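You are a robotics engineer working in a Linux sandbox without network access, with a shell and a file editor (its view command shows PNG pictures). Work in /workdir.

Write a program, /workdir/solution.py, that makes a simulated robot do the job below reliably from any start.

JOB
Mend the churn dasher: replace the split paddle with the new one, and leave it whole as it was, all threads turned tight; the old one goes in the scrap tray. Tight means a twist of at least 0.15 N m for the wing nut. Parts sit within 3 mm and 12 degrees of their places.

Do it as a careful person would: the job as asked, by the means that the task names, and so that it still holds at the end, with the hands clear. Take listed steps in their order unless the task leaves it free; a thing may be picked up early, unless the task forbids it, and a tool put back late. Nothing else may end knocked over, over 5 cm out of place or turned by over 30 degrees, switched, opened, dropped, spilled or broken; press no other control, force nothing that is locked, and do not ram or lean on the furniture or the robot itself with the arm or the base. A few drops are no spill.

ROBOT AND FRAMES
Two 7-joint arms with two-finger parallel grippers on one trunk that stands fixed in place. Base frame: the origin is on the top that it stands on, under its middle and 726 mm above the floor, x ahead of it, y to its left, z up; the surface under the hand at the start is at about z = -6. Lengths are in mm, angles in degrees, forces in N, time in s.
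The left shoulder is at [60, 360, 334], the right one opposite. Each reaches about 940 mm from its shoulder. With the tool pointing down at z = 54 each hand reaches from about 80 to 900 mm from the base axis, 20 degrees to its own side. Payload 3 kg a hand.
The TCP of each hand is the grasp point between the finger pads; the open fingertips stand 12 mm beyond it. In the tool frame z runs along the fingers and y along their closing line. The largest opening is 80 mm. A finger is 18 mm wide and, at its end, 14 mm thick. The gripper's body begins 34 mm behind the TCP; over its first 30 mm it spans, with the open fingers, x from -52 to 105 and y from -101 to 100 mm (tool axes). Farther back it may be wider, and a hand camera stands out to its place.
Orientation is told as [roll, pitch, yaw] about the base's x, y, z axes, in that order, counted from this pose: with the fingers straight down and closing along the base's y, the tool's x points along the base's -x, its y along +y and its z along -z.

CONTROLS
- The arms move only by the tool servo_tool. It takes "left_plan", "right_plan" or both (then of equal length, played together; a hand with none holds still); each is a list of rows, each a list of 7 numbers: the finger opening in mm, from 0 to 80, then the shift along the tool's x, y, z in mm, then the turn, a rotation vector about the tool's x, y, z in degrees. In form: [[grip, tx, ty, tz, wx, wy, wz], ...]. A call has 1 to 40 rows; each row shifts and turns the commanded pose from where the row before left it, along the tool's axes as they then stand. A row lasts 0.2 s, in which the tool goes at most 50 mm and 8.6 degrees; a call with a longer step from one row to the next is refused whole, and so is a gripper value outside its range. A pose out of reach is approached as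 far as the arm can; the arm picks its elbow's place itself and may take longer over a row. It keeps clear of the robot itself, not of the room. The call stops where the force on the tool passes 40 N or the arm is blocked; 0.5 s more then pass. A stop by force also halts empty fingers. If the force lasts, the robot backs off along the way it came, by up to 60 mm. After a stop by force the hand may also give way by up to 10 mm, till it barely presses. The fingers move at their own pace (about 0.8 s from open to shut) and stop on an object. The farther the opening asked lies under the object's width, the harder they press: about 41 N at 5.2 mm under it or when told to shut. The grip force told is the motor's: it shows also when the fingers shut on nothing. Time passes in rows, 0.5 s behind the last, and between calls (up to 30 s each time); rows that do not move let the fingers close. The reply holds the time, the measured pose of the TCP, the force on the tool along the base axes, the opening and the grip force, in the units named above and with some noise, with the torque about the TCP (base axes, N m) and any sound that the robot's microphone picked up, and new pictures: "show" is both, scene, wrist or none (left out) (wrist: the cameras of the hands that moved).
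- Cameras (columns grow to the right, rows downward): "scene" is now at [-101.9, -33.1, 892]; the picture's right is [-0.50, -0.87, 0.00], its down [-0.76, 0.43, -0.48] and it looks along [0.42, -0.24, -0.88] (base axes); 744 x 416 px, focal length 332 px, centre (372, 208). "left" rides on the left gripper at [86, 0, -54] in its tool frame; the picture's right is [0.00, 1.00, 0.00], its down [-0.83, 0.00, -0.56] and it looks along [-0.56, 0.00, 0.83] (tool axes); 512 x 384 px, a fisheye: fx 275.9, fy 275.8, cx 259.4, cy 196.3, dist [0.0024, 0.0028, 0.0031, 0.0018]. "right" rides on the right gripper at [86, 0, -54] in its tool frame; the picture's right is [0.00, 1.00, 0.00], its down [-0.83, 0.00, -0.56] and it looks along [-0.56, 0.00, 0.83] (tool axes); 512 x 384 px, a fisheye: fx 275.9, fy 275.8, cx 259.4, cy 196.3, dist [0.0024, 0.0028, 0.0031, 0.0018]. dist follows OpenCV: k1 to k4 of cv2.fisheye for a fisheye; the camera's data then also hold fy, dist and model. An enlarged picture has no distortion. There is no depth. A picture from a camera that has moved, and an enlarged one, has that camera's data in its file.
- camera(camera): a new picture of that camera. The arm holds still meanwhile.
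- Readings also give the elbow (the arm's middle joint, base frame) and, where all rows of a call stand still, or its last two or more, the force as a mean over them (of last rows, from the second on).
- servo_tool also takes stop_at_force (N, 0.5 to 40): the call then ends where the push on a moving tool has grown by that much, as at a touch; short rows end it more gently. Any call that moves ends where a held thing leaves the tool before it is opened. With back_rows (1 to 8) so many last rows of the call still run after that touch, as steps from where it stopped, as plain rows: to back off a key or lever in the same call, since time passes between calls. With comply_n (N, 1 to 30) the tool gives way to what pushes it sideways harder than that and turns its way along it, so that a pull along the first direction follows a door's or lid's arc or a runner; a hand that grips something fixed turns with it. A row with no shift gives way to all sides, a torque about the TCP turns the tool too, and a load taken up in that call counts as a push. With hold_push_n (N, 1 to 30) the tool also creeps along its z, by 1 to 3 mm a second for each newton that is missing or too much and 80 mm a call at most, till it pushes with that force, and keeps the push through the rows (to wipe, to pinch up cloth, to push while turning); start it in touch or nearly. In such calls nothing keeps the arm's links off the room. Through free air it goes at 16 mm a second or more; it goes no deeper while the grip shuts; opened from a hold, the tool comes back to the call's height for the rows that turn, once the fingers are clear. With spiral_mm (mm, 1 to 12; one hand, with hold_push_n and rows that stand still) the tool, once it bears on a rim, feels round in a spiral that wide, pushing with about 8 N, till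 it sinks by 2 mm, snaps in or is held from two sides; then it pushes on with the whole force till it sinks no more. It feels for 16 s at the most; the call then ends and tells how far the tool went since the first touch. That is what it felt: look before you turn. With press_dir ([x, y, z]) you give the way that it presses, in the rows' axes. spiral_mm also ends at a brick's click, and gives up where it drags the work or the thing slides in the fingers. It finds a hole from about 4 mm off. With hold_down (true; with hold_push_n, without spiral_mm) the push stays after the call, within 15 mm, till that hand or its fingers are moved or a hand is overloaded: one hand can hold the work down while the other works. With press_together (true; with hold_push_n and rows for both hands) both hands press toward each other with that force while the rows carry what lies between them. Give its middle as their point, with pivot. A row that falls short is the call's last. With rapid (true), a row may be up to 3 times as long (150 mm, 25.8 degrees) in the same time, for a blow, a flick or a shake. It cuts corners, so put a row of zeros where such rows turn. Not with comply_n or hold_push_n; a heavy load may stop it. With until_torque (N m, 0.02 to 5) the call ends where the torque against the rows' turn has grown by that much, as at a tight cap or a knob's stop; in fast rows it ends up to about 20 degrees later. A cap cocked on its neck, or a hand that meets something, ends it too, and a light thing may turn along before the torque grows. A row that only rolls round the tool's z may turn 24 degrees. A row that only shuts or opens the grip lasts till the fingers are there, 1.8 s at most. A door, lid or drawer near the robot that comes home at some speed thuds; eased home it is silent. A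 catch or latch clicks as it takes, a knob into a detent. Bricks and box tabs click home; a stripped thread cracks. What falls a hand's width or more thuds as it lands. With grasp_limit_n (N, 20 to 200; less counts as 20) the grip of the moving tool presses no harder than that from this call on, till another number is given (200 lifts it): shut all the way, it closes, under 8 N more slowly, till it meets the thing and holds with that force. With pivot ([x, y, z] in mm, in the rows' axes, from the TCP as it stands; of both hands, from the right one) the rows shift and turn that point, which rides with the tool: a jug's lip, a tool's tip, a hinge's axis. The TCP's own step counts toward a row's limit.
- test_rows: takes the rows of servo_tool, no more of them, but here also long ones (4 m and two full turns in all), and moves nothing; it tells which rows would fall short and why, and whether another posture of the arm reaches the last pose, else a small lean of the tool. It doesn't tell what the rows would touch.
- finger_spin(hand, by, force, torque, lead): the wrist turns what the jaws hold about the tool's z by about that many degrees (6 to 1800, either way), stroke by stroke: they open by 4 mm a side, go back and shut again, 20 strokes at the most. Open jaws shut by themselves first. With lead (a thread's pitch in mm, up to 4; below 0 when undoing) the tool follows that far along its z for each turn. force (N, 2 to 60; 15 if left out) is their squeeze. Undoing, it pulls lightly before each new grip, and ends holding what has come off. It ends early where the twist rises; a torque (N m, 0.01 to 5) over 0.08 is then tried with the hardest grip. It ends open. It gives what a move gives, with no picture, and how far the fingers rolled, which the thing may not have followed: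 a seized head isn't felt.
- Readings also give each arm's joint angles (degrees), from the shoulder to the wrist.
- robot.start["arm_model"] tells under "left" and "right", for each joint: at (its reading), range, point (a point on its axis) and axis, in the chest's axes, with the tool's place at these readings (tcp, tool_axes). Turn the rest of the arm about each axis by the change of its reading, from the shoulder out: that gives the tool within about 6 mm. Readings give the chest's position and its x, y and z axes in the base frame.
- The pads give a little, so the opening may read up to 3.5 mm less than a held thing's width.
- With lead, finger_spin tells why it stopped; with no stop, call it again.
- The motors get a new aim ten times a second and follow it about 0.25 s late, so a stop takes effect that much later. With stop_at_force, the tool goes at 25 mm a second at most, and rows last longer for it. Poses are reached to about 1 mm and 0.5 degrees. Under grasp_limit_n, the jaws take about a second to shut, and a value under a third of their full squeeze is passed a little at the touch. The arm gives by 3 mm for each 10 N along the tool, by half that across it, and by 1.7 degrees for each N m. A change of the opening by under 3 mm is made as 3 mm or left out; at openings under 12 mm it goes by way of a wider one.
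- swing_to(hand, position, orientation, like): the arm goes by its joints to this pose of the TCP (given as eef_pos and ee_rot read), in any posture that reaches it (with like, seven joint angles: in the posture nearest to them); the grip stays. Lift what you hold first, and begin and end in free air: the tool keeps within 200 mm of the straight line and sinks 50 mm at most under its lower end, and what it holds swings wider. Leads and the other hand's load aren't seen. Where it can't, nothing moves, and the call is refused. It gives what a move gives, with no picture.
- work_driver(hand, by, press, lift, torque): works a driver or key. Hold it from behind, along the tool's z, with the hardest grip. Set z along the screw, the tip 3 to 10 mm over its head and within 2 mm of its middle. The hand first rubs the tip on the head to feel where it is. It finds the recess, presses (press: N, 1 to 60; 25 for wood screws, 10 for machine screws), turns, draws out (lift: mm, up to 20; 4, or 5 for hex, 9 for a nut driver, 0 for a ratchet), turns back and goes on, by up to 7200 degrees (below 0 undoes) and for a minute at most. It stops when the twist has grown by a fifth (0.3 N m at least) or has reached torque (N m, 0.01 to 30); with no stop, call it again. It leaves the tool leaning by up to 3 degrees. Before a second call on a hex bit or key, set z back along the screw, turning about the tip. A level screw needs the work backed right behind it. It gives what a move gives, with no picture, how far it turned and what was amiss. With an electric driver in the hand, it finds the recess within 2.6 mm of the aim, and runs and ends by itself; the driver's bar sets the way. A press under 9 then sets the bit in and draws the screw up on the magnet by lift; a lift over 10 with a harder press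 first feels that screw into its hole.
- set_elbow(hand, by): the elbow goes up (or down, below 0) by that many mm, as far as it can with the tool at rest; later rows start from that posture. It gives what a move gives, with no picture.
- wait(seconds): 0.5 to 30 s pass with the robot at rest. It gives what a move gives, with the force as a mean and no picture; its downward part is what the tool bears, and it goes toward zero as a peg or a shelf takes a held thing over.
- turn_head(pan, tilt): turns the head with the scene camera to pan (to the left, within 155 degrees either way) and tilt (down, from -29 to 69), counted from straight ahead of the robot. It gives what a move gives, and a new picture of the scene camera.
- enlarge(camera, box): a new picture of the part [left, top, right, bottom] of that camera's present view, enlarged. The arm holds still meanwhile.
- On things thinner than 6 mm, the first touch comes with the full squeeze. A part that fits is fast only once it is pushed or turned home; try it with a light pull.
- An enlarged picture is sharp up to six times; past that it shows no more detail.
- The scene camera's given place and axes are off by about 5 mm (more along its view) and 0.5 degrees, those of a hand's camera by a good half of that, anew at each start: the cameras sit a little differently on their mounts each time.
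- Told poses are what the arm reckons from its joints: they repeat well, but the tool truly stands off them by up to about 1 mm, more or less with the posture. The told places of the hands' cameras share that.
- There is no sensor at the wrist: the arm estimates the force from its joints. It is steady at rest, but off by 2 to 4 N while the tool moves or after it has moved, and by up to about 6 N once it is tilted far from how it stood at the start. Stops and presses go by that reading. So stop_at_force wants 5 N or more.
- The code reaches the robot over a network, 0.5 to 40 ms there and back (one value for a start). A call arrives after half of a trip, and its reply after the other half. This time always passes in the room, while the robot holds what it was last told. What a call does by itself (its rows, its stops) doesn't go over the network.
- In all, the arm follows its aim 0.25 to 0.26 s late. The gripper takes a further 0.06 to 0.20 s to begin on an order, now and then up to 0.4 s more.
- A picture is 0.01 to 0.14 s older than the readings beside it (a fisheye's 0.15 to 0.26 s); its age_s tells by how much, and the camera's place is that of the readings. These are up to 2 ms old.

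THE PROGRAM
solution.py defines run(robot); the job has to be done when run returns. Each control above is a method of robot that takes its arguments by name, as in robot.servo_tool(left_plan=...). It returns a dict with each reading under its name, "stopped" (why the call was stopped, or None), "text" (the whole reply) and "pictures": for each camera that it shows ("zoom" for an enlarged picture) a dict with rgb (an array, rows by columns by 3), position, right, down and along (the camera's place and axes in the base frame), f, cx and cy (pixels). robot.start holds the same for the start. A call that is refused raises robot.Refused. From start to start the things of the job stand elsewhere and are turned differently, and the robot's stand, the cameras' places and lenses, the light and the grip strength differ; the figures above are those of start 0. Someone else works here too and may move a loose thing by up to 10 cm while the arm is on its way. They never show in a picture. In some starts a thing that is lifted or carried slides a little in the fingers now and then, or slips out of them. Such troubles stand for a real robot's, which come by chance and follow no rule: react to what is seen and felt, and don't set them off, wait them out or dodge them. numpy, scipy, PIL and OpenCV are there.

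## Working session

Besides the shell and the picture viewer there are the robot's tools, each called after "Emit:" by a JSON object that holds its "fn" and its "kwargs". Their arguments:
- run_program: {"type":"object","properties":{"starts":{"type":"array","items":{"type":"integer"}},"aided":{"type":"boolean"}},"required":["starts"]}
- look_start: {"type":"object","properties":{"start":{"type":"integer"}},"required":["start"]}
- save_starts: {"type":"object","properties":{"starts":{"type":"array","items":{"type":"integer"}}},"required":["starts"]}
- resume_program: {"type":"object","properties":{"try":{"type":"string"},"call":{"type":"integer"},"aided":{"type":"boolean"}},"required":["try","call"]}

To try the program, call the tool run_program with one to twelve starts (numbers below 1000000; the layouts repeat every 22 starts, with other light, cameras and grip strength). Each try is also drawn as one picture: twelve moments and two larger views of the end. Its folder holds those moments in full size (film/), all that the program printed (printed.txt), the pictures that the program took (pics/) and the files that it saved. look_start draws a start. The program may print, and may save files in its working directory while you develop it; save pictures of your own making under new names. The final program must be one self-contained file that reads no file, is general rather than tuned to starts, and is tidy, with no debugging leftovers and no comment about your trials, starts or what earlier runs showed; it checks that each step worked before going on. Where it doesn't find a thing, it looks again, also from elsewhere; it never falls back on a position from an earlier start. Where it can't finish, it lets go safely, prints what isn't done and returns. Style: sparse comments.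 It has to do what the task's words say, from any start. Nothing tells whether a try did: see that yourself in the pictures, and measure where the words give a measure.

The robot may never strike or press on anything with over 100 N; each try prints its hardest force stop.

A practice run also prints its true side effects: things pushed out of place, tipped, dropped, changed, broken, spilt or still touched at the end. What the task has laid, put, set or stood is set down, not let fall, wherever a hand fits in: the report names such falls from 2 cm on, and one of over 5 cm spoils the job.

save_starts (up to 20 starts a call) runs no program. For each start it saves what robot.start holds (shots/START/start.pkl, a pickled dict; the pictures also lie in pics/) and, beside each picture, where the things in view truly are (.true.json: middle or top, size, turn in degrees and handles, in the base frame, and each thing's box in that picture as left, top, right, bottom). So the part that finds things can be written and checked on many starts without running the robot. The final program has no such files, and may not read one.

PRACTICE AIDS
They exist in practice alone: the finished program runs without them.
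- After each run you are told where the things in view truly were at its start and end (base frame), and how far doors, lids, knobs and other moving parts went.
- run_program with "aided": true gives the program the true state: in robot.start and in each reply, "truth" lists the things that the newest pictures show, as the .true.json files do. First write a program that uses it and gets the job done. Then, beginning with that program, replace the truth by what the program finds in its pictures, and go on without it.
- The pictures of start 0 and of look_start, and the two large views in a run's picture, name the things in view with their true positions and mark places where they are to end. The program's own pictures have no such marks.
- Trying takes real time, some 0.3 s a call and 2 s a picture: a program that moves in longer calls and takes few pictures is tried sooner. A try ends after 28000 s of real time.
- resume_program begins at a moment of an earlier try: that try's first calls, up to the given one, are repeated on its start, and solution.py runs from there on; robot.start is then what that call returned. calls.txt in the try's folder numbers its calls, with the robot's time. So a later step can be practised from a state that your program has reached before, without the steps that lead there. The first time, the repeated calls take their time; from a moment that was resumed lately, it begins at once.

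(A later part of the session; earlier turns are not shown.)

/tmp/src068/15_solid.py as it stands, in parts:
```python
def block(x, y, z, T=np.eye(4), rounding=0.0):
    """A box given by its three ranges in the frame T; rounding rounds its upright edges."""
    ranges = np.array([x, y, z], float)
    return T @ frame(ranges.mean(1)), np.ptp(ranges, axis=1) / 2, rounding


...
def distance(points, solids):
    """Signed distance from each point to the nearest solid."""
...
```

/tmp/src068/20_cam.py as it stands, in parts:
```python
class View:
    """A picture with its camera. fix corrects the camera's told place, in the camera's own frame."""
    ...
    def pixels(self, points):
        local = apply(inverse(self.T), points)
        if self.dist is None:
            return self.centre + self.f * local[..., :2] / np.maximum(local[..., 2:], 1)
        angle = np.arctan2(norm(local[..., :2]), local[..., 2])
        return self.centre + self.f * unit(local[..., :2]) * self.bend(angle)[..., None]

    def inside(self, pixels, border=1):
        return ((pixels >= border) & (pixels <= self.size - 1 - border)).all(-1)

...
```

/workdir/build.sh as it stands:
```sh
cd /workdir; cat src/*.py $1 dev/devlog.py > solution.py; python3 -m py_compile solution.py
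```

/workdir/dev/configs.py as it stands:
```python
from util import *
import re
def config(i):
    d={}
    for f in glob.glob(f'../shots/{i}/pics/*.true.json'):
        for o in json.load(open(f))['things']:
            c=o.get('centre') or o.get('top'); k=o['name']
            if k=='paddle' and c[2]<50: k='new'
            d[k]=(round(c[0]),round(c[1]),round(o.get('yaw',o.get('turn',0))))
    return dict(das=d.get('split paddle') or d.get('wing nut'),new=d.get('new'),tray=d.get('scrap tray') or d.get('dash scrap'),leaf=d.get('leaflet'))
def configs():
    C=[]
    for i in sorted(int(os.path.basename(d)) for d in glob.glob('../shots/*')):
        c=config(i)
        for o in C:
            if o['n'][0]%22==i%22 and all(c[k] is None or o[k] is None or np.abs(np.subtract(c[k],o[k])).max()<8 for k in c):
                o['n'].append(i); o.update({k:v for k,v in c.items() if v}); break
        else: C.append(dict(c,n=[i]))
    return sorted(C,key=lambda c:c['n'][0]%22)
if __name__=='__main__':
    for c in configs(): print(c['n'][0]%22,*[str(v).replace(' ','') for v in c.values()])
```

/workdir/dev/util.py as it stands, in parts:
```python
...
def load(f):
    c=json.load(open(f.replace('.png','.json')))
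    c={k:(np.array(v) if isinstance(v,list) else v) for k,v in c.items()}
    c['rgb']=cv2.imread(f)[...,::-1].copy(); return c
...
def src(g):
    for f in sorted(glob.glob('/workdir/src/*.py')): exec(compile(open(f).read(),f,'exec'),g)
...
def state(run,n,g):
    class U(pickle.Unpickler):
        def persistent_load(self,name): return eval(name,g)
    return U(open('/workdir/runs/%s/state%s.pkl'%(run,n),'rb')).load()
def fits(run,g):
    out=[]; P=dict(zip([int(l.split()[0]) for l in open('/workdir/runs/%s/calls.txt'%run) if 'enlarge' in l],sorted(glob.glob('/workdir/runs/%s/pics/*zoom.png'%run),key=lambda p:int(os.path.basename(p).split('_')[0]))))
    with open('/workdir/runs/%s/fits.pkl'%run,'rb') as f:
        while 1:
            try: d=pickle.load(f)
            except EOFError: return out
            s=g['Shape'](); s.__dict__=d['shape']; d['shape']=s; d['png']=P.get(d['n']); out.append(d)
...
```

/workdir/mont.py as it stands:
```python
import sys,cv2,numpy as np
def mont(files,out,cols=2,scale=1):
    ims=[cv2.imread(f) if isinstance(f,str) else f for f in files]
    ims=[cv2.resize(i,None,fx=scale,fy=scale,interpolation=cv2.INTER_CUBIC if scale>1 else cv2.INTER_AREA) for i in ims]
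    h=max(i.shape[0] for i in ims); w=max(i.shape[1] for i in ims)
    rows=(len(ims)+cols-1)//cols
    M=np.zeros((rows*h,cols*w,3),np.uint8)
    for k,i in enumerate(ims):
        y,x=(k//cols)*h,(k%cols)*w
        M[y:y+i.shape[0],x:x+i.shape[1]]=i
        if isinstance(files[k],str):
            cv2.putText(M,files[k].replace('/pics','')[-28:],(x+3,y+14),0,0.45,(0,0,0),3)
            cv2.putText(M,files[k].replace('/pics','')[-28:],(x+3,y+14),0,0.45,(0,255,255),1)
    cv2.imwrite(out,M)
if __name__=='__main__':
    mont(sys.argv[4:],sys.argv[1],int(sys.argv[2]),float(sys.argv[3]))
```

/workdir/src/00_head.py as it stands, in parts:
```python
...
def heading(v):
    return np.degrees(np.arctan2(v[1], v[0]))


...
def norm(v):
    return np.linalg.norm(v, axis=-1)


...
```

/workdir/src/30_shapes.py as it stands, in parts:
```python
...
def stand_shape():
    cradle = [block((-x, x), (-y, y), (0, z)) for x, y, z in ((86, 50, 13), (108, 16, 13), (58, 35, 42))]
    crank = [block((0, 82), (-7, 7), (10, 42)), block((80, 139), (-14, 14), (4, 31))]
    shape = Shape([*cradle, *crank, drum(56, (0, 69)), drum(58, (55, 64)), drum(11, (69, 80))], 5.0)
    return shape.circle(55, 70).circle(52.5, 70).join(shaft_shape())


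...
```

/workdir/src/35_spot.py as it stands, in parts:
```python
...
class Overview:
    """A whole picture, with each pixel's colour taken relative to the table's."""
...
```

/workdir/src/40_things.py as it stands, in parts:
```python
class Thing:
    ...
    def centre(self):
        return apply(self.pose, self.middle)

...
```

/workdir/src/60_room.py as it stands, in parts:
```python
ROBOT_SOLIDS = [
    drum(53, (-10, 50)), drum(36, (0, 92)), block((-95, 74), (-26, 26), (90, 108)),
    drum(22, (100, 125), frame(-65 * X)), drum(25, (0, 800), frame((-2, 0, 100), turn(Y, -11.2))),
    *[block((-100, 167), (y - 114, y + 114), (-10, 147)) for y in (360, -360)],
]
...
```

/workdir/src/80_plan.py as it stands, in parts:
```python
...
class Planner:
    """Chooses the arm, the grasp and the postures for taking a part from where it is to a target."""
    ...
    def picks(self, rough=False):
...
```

Emit:
{"fn": "run_program", "kwargs": {"starts": [1027,3,8,17,5,10], "aided": true}}

```text
start 1027: the program ran to its end; ended at 366 s after 218 calls; force stops 0; side effects: none; picture: runs/079_start1027/film.png
truly, at the start (base frame, mm): paddle middle [271.0, -135.0, 14.0], turned 110.0 degrees; spacer middle [123.0, -79.0, 119.0], turned -38.0 degrees; paddle middle [123.0, -79.0, 144.0], turned 52.0 degrees; brass collar middle [123.0, -79.0, 166.0], turned -38.0 degrees; wing nut middle [123.0, -79.0, 180.0], turned -38.0 degrees; split paddle middle [123.0, -79.0, 94.0], turned -38.0 degrees; dash scrap top [514.0, -271.0, 0.0], turned -38.0 degrees; leaflet middle [566.0, -16.0, 129.0], turned -50.0 degrees
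truly, at the end (base frame, mm): 
Trying again: the new paddle slipped out of the fingers.
The dasher is mended and the split paddle is in the scrap tray.

start 3: the program ran to its end; ended at 816 s after 501 calls; force stops 0; side effects: none; picture: runs/079_start3/film.png
truly, at the start (base frame, mm): paddle middle [265.0, -57.0, 13.0], turned 109.0 degrees; spacer middle [124.0, -107.0, 118.0], turned -41.0 degrees; paddle middle [124.0, -107.0, 143.0], turned 49.0 degrees; brass collar middle [124.0, -107.0, 165.0], turned -41.0 degrees; wing nut middle [124.0, -107.0, 179.0], turned -41.0 degrees; split paddle middle [124.0, -107.0, 93.0], turned -41.0 degrees; dash scrap top [543.0, -389.0, -1.0], turned -32.0 degrees; leaflet middle [569.0, -18.0, 128.0], turned -53.0 degrees
truly, at the end (base frame, mm): paddle middle [103.0, -226.0, 5.0], turned -101.0 degrees; spacer middle [124.0, -107.0, 118.0], turned -41.0 degrees; paddle middle [124.0, -107.0, 143.0], turned 49.0 degrees; brass collar middle [124.0, -107.0, 165.0], turned -41.0 degrees; wing nut middle [124.0, -107.0, 179.0], turned -41.0 degrees; split paddle middle [124.0, -107.0, 93.0], turned -41.0 degrees; dash scrap top [543.0, -389.0, -1.0], turned -32.0 degrees
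Trying again: no hand can bring the new paddle to its place.
Trying again: no hand can bring the new paddle to its place.
Trying again: no hand can bring the new paddle to its place.
Trying again: no hand can bring the new paddle to its place.
Trying again: no hand can bring the new paddle to its place.
Trying again: no hand can bring the new paddle to its place.
Trying again: no hand can bring the new paddle to its place.
Trying again: no hand can bring the new paddle to its place.
Stopped: no recovery. Not done: put the split paddle in the scrap tray, fit the new paddle, tighten the wing nut, check the dasher.

start 8: the program ran to its end; ended at 199 s after 118 calls; force stops 0; side effects: none; picture: runs/079_start8/film.png
truly, at the start (base frame, mm): paddle middle [321.0, -140.0, 12.0], turned -66.0 degrees; paddle middle [106.0, -96.0, 142.0], turned 47.0 degrees; brass collar middle [106.0, -96.0, 164.0], turned -43.0 degrees; wing nut middle [106.0, -96.0, 178.0], turned -43.0 degrees; split paddle middle [106.0, -96.0, 92.0], turned -43.0 degrees; dash scrap top [499.0, -526.0, -2.0], turned -31.0 degrees; leaflet middle [457.0, 3.0, 126.0], turned -30.0 degrees; scrap tray middle [499.0, -526.0, 11.0], turned -31.0 degrees
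truly, at the end (base frame, mm): paddle middle [81.0, -217.0, 4.0], turned -51.0 degrees; spacer middle [106.0, -96.0, 117.0], turned -43.0 degrees; paddle middle [106.0, -96.0, 142.0], turned 47.0 degrees; brass collar middle [106.0, -96.0, 164.0], turned -43.0 degrees; wing nut middle [106.0, -96.0, 178.0], turned -43.0 degrees; split paddle middle [106.0, -96.0, 92.0], turned -43.0 degrees; dash scrap top [499.0, -526.0, -2.0], turned -31.0 degrees
Trying again: no hand can bring the new paddle to its place.
Trying again: no hand can bring the new paddle to its place.
Trying again: no hand can bring the new paddle to its place.
Trying again: no hand can bring the new paddle to its place.
Trying again: no hand can bring the new paddle to its place.
Trying again: no hand can bring the new paddle to its place.
Trying again: no hand can bring the new paddle to its place.
Trying again: no hand can bring the new paddle to its place.
Stopped: no recovery. Not done: put the split paddle in the scrap tray, fit the new paddle, tighten the wing nut, check the dasher.

start 17: the program ran to its end; ended at 256 s after 134 calls; force stops 0; side effects: none; picture: runs/079_start17/film.png
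truly, at the start (base frame, mm): paddle middle [285.0, -162.0, 18.0], turned 124.0 degrees; spacer middle [124.0, -99.0, 123.0], turned -39.0 degrees; paddle middle [124.0, -99.0, 148.0], turned 51.0 degrees; brass collar middle [124.0, -99.0, 170.0], turned -39.0 degrees; wing nut middle [124.0, -99.0, 184.0], turned -39.0 degrees; split paddle middle [124.0, -99.0, 98.0], turned -39.0 degrees; dash scrap top [547.0, -372.0, 4.0], turned -53.0 degrees; leaflet middle [552.0, 10.0, 133.0], turned -39.0 degrees
truly, at the end (base frame, mm): paddle middle [118.0, -205.0, 11.0], turned 9.0 degrees; spacer middle [124.0, -99.0, 123.0], turned -39.0 degrees; paddle middle [124.0, -99.0, 148.0], turned 51.0 degrees; brass collar middle [124.0, -99.0, 170.0], turned -39.0 degrees; wing nut middle [124.0, -99.0, 184.0], turned -39.0 degrees; split paddle middle [124.0, -99.0, 98.0], turned -39.0 degrees; dash scrap top [547.0, -372.0, 4.0], turned -53.0 degrees
Trying again: the new paddle is not where it was.
Trying again: no hand can bring the new paddle to its place.
Trying again: no hand can bring the new paddle to its place.
Trying again: no hand can bring the new paddle to its place.
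Trying again: no hand can bring the new paddle to its place.
Trying again: no hand can bring the new paddle to its place.
Trying again: no hand can bring the new paddle to its place.
Trying again: no hand can bring the new paddle to its place.
Trying again: no hand can bring the new paddle to its place.
Stopped: no recovery. Not done: put the split paddle in the scrap tray, fit the new paddle, tighten the wing nut, check the dasher.

start 5: the program ran to its end; ended at 663 s after 384 calls; force stops 0; side effects: none; picture: runs/079_start5/film.png
truly, at the start (base frame, mm): paddle middle [182.0, -57.0, 16.0], turned -147.0 degrees; spacer middle [242.0, 121.0, 121.0], turned -94.0 degrees; paddle middle [242.0, 121.0, 146.0], turned -4.0 degrees; brass collar middle [242.0, 121.0, 168.0], turned -94.0 degrees; wing nut middle [242.0, 121.0, 182.0], turned -94.0 degrees; split paddle middle [242.0, 121.0, 96.0], turned -94.0 degrees; dash scrap top [300.0, -348.0, 2.0], turned -110.0 degrees; leaflet middle [538.0, -223.0, 131.0], turned -102.0 degrees
truly, at the end (base frame, mm): paddle middle [298.0, 29.0, 14.0], turned -119.0 degrees; spacer middle [242.0, 121.0, 121.0], turned -94.0 degrees; paddle middle [242.0, 121.0, 146.0], turned -4.0 degrees; brass collar middle [242.0, 121.0, 168.0], turned -94.0 degrees; wing nut middle [242.0, 121.0, 182.0], turned -94.0 degrees; split paddle middle [242.0, 121.0, 96.0], turned -94.0 degrees; dash scrap top [300.0, -348.0, 2.0], turned -110.0 degrees
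Trying again: no hand can bring the new paddle to its place.
Trying again: no hand can bring the new paddle to its place.
Trying again: no hand can bring the new paddle to its place.
Trying again: no hand can bring the new paddle to its place.
Trying again: no hand can bring the new paddle to its place.
Trying again: no hand can bring the new paddle to its place.
Trying again: no hand can bring the new paddle to its place.
Trying again: no hand can bring the new paddle to its place.
Stopped: no recovery. Not done: put the split paddle in the scrap tray, fit the new paddle, tighten the wing nut, check the dasher.

start 10: the program ran to its end; ended at 467 s after 305 calls; force stops 0; side effects: none; picture: runs/079_start10/film.png
truly, at the start (base frame, mm): paddle middle [517.0, 257.0, 18.0], turned 113.0 degrees; spacer middle [459.0, 405.0, 123.0], turned -133.0 degrees; paddle middle [459.0, 405.0, 147.0], turned -43.0 degrees; brass collar middle [459.0, 405.0, 169.0], turned -133.0 degrees; wing nut middle [459.0, 405.0, 183.0], turned -133.0 degrees; split paddle middle [459.0, 405.0, 98.0], turned -133.0 degrees; dash scrap top [279.0, 184.0, 4.0], turned -112.0 degrees; leaflet middle [593.0, -7.0, 132.0], turned -122.0 degrees
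truly, at the end (base frame, mm): paddle middle [363.0, 15.0, 18.0], turned -43.0 degrees; spacer middle [459.0, 405.0, 123.0], turned -133.0 degrees; paddle middle [459.0, 405.0, 147.0], turned -43.0 degrees; brass collar middle [459.0, 405.0, 169.0], turned -133.0 degrees; wing nut middle [459.0, 405.0, 183.0], turned -133.0 degrees; split paddle middle [459.0, 405.0, 98.0], turned -133.0 degrees; dash scrap top [279.0, 184.0, 4.0], turned -112.0 degrees
Trying again: the new paddle slipped out of the fingers.
Trying again: the new paddle is not where it was.
Trying again: the new paddle slipped out of the fingers.
The dasher is mended and the split paddle is in the scrap tray.
```

```bash
cd /workdir && for r in runs/079_*; do echo $r; grep "FOUND\|RECOVERED\|STAGED\|SETBACK\|STOP\|TROUBLE" $r/log.txt | cut -c1-130; done
```

```text
runs/079_start10
  76.8 #34 STOP swing_to stopped (right hand): the held thing left the tool; the commanded pose is now the measured one
  76.8 #34 SETBACK the new paddle slipped out of the fingers
 123.6 #71 STAGED 0
 145.9 #89 FOUND [ 0.31  0.94 -0.13] [411.92 299.19  20.59]
 183.1 #113 RECOVERED 0 0
 213.4 #132 STAGED 1
 223.0 #142 FOUND [0. 1. 0.] [314.17 318.2   10.12]
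 238.9 #151 SETBACK the new paddle is not where it was
 253.7 #163 FOUND [0. 1. 0.] [271.26 363.92  10.12]
 348.9 #224 RECOVERED 1 1
 375.5 #241 STAGED 2
 386.9 #251 FOUND [-0.16  0.99 -0.01] [458.32 299.03  12.  ]
 408.6 #263 STOP servo_tool stopped in row 9 (right hand): the held thing left the tool; the commanded pose is now the measured on
 411.4 #265 SETBACK the new paddle slipped out of the fingers
 421.7 #274 FOUND [-0.17  0.99 -0.02] [459.25 301.72  12.1 ]
 460.7 #301 RECOVERED 2 1
runs/079_start1027
  89.2 #37 STAGED 0
  99.3 #46 FOUND [-0.32  0.94 -0.12] [ 225.29 -111.36   17.07]
 142.2 #69 RECOVERED 0 0
 164.9 #85 STAGED 1
 175.1 #95 FOUND [0. 1. 0.] [214.77  -8.68   6.54]
 253.4 #142 RECOVERED 1 0
 277.1 #158 STAGED 2
 285.8 #167 FOUND [0. 1. 0.] [267.31 -98.7    6.54]
 310.9 #180 STOP swing_to stopped (left hand): the held thing left the tool; the commanded pose is now the measured one
 310.9 #180 SETBACK the new paddle slipped out of the fingers
 322.0 #191 FOUND [0. 1. 0.] [230.61 -62.96   6.54]
 359.6 #215 RECOVERED 2 1
runs/079_start17
  66.2 #25 SETBACK the new paddle is not where it was
 105.9 #55 STAGED 0
 118.0 #65 FOUND [ 0.1   1.   -0.02] [ 119.09 -204.57   12.03]
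 118.0 #65 SETBACK no hand can bring the new paddle to its place
 135.0 #74 FOUND [ 0.1   1.   -0.02] [ 119.23 -204.67   12.05]
 135.0 #74 SETBACK no hand can bring the new paddle to its place
 151.8 #83 FOUND [ 0.1   0.99 -0.02] [ 119.27 -204.65   12.06]
 151.8 #83 SETBACK no hand can bring the new paddle to its place
 168.7 #92 FOUND [ 0.1  1.  -0. ] [ 118.47 -204.28   11.82]
 168.7 #92 SETBACK no hand can bring the new paddle to its place
 186.3 #102 FOUND [ 0.1  1.  -0. ] [ 118.42 -204.4    11.78]
 186.3 #102 SETBACK no hand can bring the new paddle to its place
 204.2 #111 FOUND [ 0.1  1.  -0. ] [ 118.76 -204.26   11.78]
 204.2 #111 SETBACK no hand can bring the new paddle to its place
 222.9 #121 FOUND [ 0.1   1.   -0.01] [ 118.24 -204.09   11.86]
 222.9 #121 SETBACK no hand can bring the new paddle to its place
 244.7 #132 FOUND [0.09 1.   0.  ] [ 118.61 -204.72   11.73]
 244.7 #132 SETBACK no hand can bring the new paddle to its place
 244.7 #132 TROUBLE no recovery Traceback (most recent call last):
runs/079_start3
  79.8 #37 STAGED 0
  88.7 #46 FOUND [0. 1. 0.] [277.75 -15.44   5.39]
 130.0 #70 RECOVERED 0 0
 158.4 #88 STAGED 1
 168.9 #99 FOUND [0. 1. 0.] [ 249.62 -137.16    5.39]
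 241.8 #147 RECOVERED 1 0
 270.0 #166 STAGED 2
 308.3 #196 FOUND [0. 1. 0.] [ 103.82 -225.9     5.39]
 308.3 #196 SETBACK no hand can bring the new paddle to its place
 320.7 #205 FOUND [0. 1. 0.] [ 103.91 -225.9     5.39]
 320.7 #205 SETBACK no hand can bring the new paddle to its place
 332.9 #214 FOUND [0. 1. 0.] [ 104.33 -225.8     5.39]
 332.9 #214 SETBACK no hand can bring the new paddle to its place
 357.2 #231 FOUND [0. 1. 0.] [ 103.68 -225.15    5.39]
 357.2 #231 SETBACK no hand can bring the new paddle to its place
 525.4 #334 FOUND [0. 1. 0.] [ 103.62 -225.71    5.39]
 525.4 #334 SETBACK no hand can bring the new paddle to its place
 632.5 #399 FOUND [0. 1. 0.] [ 103.92 -225.42    5.39]
 632.5 #399 SETBACK no hand can bring the new paddle to its place
 770.0 #473 FOUND [0. 1. 0.] [ 104.01 -224.96    5.39]
 770.0 #473 SETBACK no hand can bring the new paddle to its place
 802.2 #495 FOUND [0. 1. 0.] [ 104.16 -225.79    5.39]
 802.2 #495 SETBACK no hand can bring the new paddle to its place
 802.2 #495 TROUBLE no recovery Traceback (most recent call last):
runs/079_start5
  96.8 #40 STAGED 0
 109.1 #50 FOUND [0.15 0.99 0.  ] [180.93  22.52   9.48]
 198.1 #102 RECOVERED 0 0
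 226.3 #121 STAGED 1
 236.5 #131 FOUND [0. 1. 0.] [287.33   1.92   7.92]
 275.0 #156 RECOVERED 1 0
 301.5 #173 STAGED 2
 389.9 #233 FOUND [ 0.    0.93 -0.36] [299.13  27.78  13.65]
 389.9 #233 SETBACK no hand can bring the new paddle to its place
 405.8 #242 FOUND [ 0.01  0.94 -0.35] [299.67  28.16  13.66]
 405.8 #242 SETBACK no hand can bring the new paddle to its place
 421.9 #251 FOUND [ 0.01  0.94 -0.35] [299.63  28.19  13.71]
 421.9 #251 SETBACK no hand can bring the new paddle to its place
 491.4 #292 FOUND [ 0.    0.93 -0.36] [298.64  28.59  13.79]
 491.4 #292 SETBACK no hand can bring the new paddle to its place
 507.3 #301 FOUND [ 0.    0.93 -0.36] [298.68  28.55  13.8 ]
 507.3 #301 SETBACK no hand can bring the new paddle to its place
 610.4 #357 FOUND [ 0.    0.93 -0.36] [299.53  27.44  13.69]
 610.4 #357 SETBACK no hand can bring the new paddle to its place
 626.5 #366 FOUND [ 0.    0.93 -0.36] [299.33  27.49  13.71]
 626.5 #366 SETBACK no hand can bring the new paddle to its place
 653.8 #382 FOUND [-0.    0.93 -0.36] [298.33  28.06  13.74]
 653.8 #382 SETBACK no hand can bring the new paddle to its place
 653.8 #382 TROUBLE no recovery Traceback (most recent call last):
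runs/079_start8
  78.8 #36 STAGED 0
  89.9 #45 FOUND [0. 1. 0.] [  82.02 -218.13    3.77]
  89.9 #45 SETBACK no hand can bring the new paddle to its place
 103.2 #54 FOUND [0. 1. 0.] [  81.9  -218.46    3.77]
 103.2 #54 SETBACK no hand can bring the new paddle to its place
 115.9 #63 FOUND [0. 1. 0.] [  81.61 -218.01    3.77]
 115.9 #63 SETBACK no hand can bring the new paddle to its place
 129.9 #73 FOUND [0. 1. 0.] [  81.74 -217.66    3.77]
 129.9 #73 SETBACK no hand can bring the new paddle to its place
 146.9 #86 FOUND [0. 1. 0.] [  81.62 -218.8     3.77]
 146.9 #86 SETBACK no hand can bring the new paddle to its place
 159.8 #95 FOUND [0. 1. 0.] [  81.49 -218.15    3.77]
 159.8 #95 SETBACK no hand can bring the new paddle to its place
 173.9 #105 FOUND [0. 1. 0.] [  81.79 -219.22    3.77]
 173.9 #105 SETBACK no hand can bring the new paddle to its place
 190.1 #116 FOUND [0. 1. 0.] [  81.8  -218.35    3.77]
 190.1 #116 SETBACK no hand can bring the new paddle to its place
 190.1 #116 TROUBLE no recovery Traceback (most recent call last):
```

```bash
cd /workdir/dev && cat > t78.py <<'E'
from util import *
src(globals())
ims=[]
BASE=lambda y:[block((-100,167),(y-114,y+114),(-10,4)),block((-100,140),(y-98,y+98),(0,32),rounding=20),block((-100,135),(y-80,y+80),(0,85),rounding=50),block((-100,125),(y-66,y+66),(0,147),rounding=60)]
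got=[]
for run,st in (('079_start8',45),('079_start17',65),('079_start3',196)):
  m=state(run,st,globals()); b=m.bench
  for a in b.arms:
    for p in glob.glob('../runs/%s/pics/*_%s.png'%(run,a.name)):
        v=View(load(p),a.fix)
        c=np.array([60,-330,50.])
        e=v.eye-c
        if norm(e)<600 and v.inside(v.pixels(c),70): got.append((heading(e),e[2]/norm(e),p,v))
got.sort(key=lambda g:g[1]); got=got[:len(got)*2//3]
got.sort(key=lambda g:g[0]); print([(round(g[0]),round(g[1],2)) for g in got])
for i in np.linspace(0,len(got)-1,6).astype(int):
    v=got[i][3]
    o=Overview.__new__(Overview); o.view=v
    g=np.dstack(np.meshgrid(*map(np.arange,v.size)))
    rays=v.rays(g).astype(np.float32); depth=np.full(rays.shape[:2],25.); hit=np.zeros(rays.shape[:2],bool)
    for _ in range(60):
        gap=distance(v.eye+rays*depth[...,None],BASE(-360)[1:]); hit|=gap<.5; depth+=np.clip(gap,1,300)
    im=np.uint8(v.rgb[...,::-1]).copy()
    im[hit^ndimage.binary_erosion(hit)]=(0,0,255)
    ims.append(im)
cv2.imwrite('/tmp/a.png',np.vstack([np.hstack(ims[i:i+3]) for i in range(0,len(ims),3)]))
ROBOT_SOLIDS[-2:]=BASE(360)+BASE(-360)
for run,st in (('078_start0',47),('079_start8',45),('079_start17',65),('079_start3',196),('079_start5',233)):
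    m=state(run,st,globals()); b=m.bench; part=b.new; b.stand.shape=stand_shape()
    part.pose=max([d for d in fits(run,globals()) if st-3<=d['n']<=st],key=lambda d:d['out'][1])['out'][0]
    P=Planner(b,part)
    print(run,part.centre().round(),[[(round(p.cost,1),p.arm.name) for p in P.picks(r)[:4]] for r in (0,1)])
E
python3 t78.py
```

```text
[(25, np.float64(0.54)), (44, np.float64(0.63)), (44, np.float64(0.63)), (45, np.float64(0.63)), (45, np.float64(0.63)), (45, np.float64(0.63)), (45, np.float64(0.63)), (45, np.float64(0.62)), (45, np.float64(0.62)), (45, np.float64(0.62)), (45, np.float64(0.6)), (45, np.float64(0.6)), (45, np.float64(0.6)), (46, np.float64(0.59)), (46, np.float64(0.59)), (47, np.float64(0.63)), (47, np.float64(0.63)), (48, np.float64(0.63)), (48, np.float64(0.63)), (48, np.float64(0.63)), (48, np.float64(0.63)), (48, np.float64(0.63)), (48, np.float64(0.63)), (48, np.float64(0.63)), (48, np.float64(0.63)), (48, np.float64(0.63)), (48, np.float64(0.63)), (62, np.float64(0.58)), (62, np.float64(0.58)), (62, np.float64(0.58)), (62, np.float64(0.58)), (62, np.float64(0.59)), (62, np.float64(0.59)), (63, np.float64(0.61)), (63, np.float64(0.61)), (63, np.float64(0.61)), (67, np.float64(0.6)), (67, np.float64(0.6))]
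078_start0 [ 131. -220.    4.] [[], []]
079_start8 [  82. -218.    4.] [[], []]
079_start17 [ 119. -205.   12.] [[], []]
079_start3 [ 104. -226.    5.] [[], []]
079_start5 [299.  28.  13.] [[], []]
```

View /tmp/a.png

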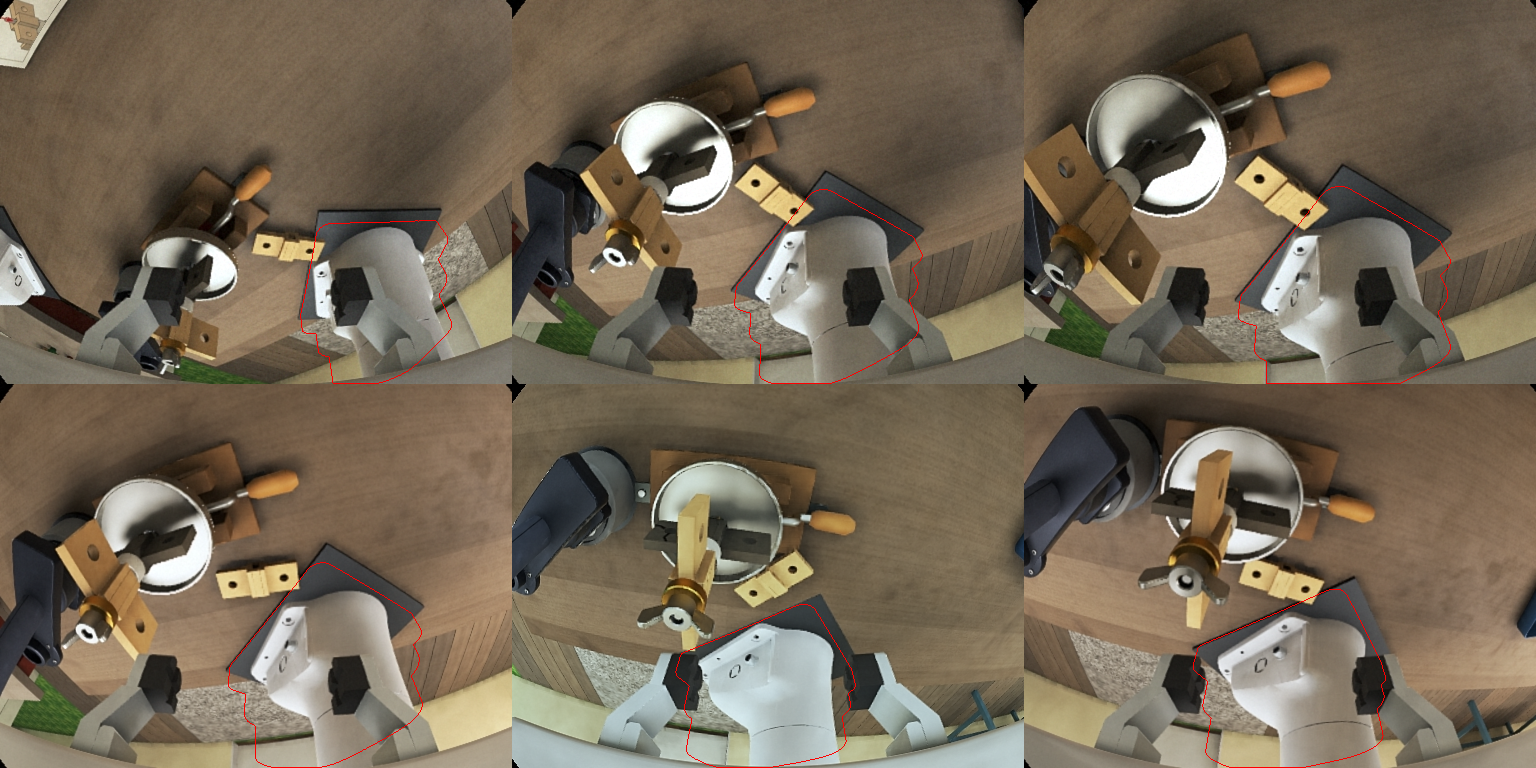

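```bash
cd /workdir && python3 final.py; cat final.py; cd dev; (timeout 560 python3 sim2.py 0 1 2 3 4 5 6 7 8 9 10 > /tmp/s1.txt 2>&1 & timeout 560 python3 sim2.py 11 12 13 14 15 16 17 18 19 20 21 > /tmp/s2.txt 2>&1; wait); cat /tmp/s1.txt /tmp/s2.txt | cut -c1-200 | tail -40
```

```text
unused run
1835 lines 89078 chars; long: []
import ast,glob,re,collections
s=''.join(open(f).read() for f in sorted(glob.glob('/workdir/src/*.py')))
s=''.join(l for l in s.splitlines(True) if not re.match(r'\s*log\(',l))
s=re.sub(r'\n{4,}','\n\n\n',s)
tree=ast.parse(s)
assert 'log(' not in s.replace('np.log(','')
open('/workdir/solution.py','w').write(s)
words=collections.Counter(re.findall(r'\w+',s))
for n in ast.walk(tree):
    name=n.name if isinstance(n,(ast.FunctionDef,ast.ClassDef)) else n.arg if isinstance(n,ast.arg) else n.id if isinstance(n,ast.Name) and isinstance(n.ctx,ast.Store) else n.attr if isinstance(n,ast.Attribute) and isinstance(n.ctx,ast.Store) else None
    if name and words[name]<2: print('unused',name)
for f in ast.walk(tree):
    if isinstance(f,ast.FunctionDef):
        st={n.id for n in ast.walk(f) if isinstance(n,ast.Name) and isinstance(n.ctx,ast.Store)}|{a.arg for a in f.args.args}
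        ld={n.id for n in ast.walk(f) if isinstance(n,ast.Name) and isinstance(n.ctx,ast.Load)}
        if st-ld-{'_','self'}: print(f.name,st-ld-{'_','self'})
print(len(s.splitlines()),'lines',len(s),'chars; long:',[i+1 for i,l in enumerate(s.splitlines()) if len(l)>120])
0 40s [24, 24] | wing  l0 9 (3/93 2/34) | brass l45 7 (3/84 3/109) | upper l25 8 (4/130 6/97) | space l45 9 (4/67 2/40) | split l25 11 (2/45 4/192) | new p l40 6 (5/235 3/85) | space l45 6 (2/59 2/40)
1 30s [24, 24] | wing  r0 5 (3/62 2/61) | brass r45 6 (2/108 3/66) | upper r40 8 (2/83 3/82) | space r45 7 (2/60 2/49) | split l40 11 (r3+3/105 3/71) | new p r0 14 (r4+3/97 4/230) | space r45 5 (4/99 
2 46s [83, 24] | wing  r0 13 (8/163 3/57) | brass r45 7 (4/127 4/78) | upper r40 7 (3/56 4/74) | space r45 8 (3/76 3/42) | split l25 9 (r6+2/54 4/50) | split r45 8 (r5+3/106 2/49) | new p l45 7 (r3+3/
3 26s [82, 24] | wing  l0 8 (4/114 2/72) | brass l45 4 (2/49 2/38) | upper l40 5 (3/82 2/51) | space l45 6 (1/41 2/29) | split l25 7 (2/37 4/161) | new p l25 6 (4/134 1/27) | space l45 4 (2/41 2/30) |
4 32s [24, 68] | wing  l0 14 (12/198 7/108) | brass l45 7 (6/88 6/82) | upper l40 7 (6/93 2/27) | space l45 9 (4/52 6/89) | split l25 7 (6/105 6/94) | new p l25 6 (2/26 5/67) | space l45 6 (6/104 6/86
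5 39s [24, 24] | wing  r0 4 (2/83 2/51) | brass r45 5 (2/97 2/36) | upper r40 5 (2/48 2/49) | space r45 6 (1/43 2/77) | split r45 8 (4/137 3/79) | new p r25 5 (2/46 2/49) | space r45 5 (3/123 2/75) | 
6 60s [85, 24] | wing  l0 24 (10/146 13/238) | brass l45 8 (1/42 3/60) | upper r45 10 (r5+3/91 3/80) | space r45 10 (2/81 2/71) | split l25 8 (r3+2/51 3/150) | new p l45 7 (6/171 6/95) | space r45 7 (
7 29s [24, 24] | wing  r0 5 (5/72 3/59) | brass r45 6 (1/106 4/236) | upper r0 7 (5/170 2/32) | space r45 8 (4/168 4/74) | split r0 12 (2/190 5/184) | new p r0 9 (6/207 2/60) | space r45 6 (3/187 4/69
8 39s [84, 24] | wing  l0 17 (5/130 2/73) | brass l45 5 (2/60 2/36) | upper l40 6 (3/61 4/83) | space l45 8 (3/69 5/79) | split l40 8 (4/58 4/75) | split r0 6 (r5+3/100 1/39) | new p l25 6 (r3+2/70 1/
9 28s [24, 24] | wing  r0 4 (2/54 2/30) | brass r45 5 (2/132 2/38) | upper r40 5 (3/66 3/58) | space r45 6 (1/60 2/59) | split r25 9 (4/231 5/266) | new p r25 5 (3/31 3/217) | space r45 5 (4/227 2/56)
10 36s [24, 24] | wing  l0 5 (3/104 1/44) | brass l45 5 (3/59 2/42) | upper l40 6 (3/51 3/67) | space l45 7 (3/59 2/33) | split l40 8 (3/48 2/41) | new p l25 7 (2/65 3/95) | space l45 5 (3/49 2/35) | 
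11 39s [24, 24] | wing  r0 4 (2/82 2/21) | brass r45 4 (2/76 2/32) | upper r45 4 (2/36 2/41) | space r45 5 (1/36 1/34) | split r25 7 (3/104 5/127) | new p r0 11 (5/72 3/32) | space r45 5 (5/72 4/65) |
12 29s [24, 24] | wing  r0 4 (2/69 2/36) | brass r45 5 (3/133 2/33) | upper r40 5 (2/44 1/32) | space r45 5 (2/55 2/59) | split r45 9 (3/97 4/138) | new p r45 5 (4/135 1/26) | space r45 4 (3/88 2/42) 
13 41s [24, 24] | wing  r0 5 (2/87 2/27) | brass r45 5 (3/82 3/39) | upper r25 6 (4/71 2/43) | space r45 7 (1/37 1/29) | split r40 9 (2/74 8/119) | new p r40 5 (3/37 4/58) | space r45 5 (3/36 2/45) | 
14 38s [24, 66] | wing  l0 9 (6/172 3/32) | brass l45 7 (4/156 5/76) | upper l40 9 (5/93 8/126) | space l45 9 (6/195 1/22) | split l25 9 (1/23 6/217) | new p r25 8 (r5+5/109 4/168) | space l45 7 (r2+3
15 39s [81, 24] | wing  l0 11 (4/115 3/78) | brass l45 6 (3/90 2/34) | upper l40 7 (2/59 2/66) | space l45 7 (2/58 1/23) | split l25 6 (1/17 2/158) | new p l25 4 (2/140 2/33) | space l45 4 (1/19 1/24)
16 34s [24, 24] | wing  r0 4 (2/78 2/28) | brass r45 5 (2/89 2/36) | upper r40 6 (2/43 2/48) | space r45 7 (2/59 2/54) | split r45 10 (2/75 8/223) | new p r25 7 (5/138 4/89) | space r45 5 (3/198 5/64)
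17 28s [82, 24] | wing  l0 11 (3/93 2/48) | brass l45 5 (2/96 2/37) | upper l40 6 (2/61 2/61) | space l45 6 (2/52 3/48) | split l25 7 (4/56 4/209) | new p l40 4 (4/184 2/33) | space l45 5 (3/51 4/63) 
18 43s [83, 24] | wing  r0 13 (10/163 3/36) | brass r45 6 (5/111 3/33) | upper r25 7 (3/41 3/34) | space r45 8 (2/35 3/74) | split l45 9 (r4+2/49 7/175) | new p l25 6 (4/46 2/177) | space l45 8 (4/158
19 43s [24, 24] | wing  r0 4 (2/72 2/28) | brass r45 5 (2/86 2/39) | upper r40 5 (2/54 2/39) | space r45 5 (2/29 1/40) | split r45 9 (2/56 4/167) | new p l25 9 (r3+2/74 2/41) | space l45 5 (5/78 4/67)
20 35s [24, 24] | wing  r0 4 (2/73 2/28) | brass r45 6 (2/91 1/37) | upper r25 5 (2/46 2/42) | space r45 6 (2/40 2/44) | split r45 7 (2/51 2/73) | new p r40 5 (2/74 3/75) | space r45 5 (3/89 2/45) | u
21 28s [24, 87] | wing  l0 7 (5/94 2/24) | brass l45 6 (3/94 1/44) | upper l40 7 (1/45 1/25) | space l45 8 (1/36 1/36) | split r25 14 (r3+3/76 4/94) | new p r40 10 (3/57 14/246) | space r45 5 (3/33 2/
```

```bash
cd /workdir && grep -ci "error\|fail\|trouble" /tmp/s1.txt /tmp/s2.txt; sh build.sh; cat dev/sum.sh
```

```text
/tmp/s1.txt:0
/tmp/s2.txt:0
date; cd /workdir; for d in runs/$(ls runs | tail -1 | cut -c1-3)_*; do echo $d $(grep "twist\|final\|cpu" $d/log.txt | cut -c13-); grep "SETBACK\|SOUND\|NOT\|STOP" $d/log.txt | grep -v "torque grew"| cut -c1-150; done
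```

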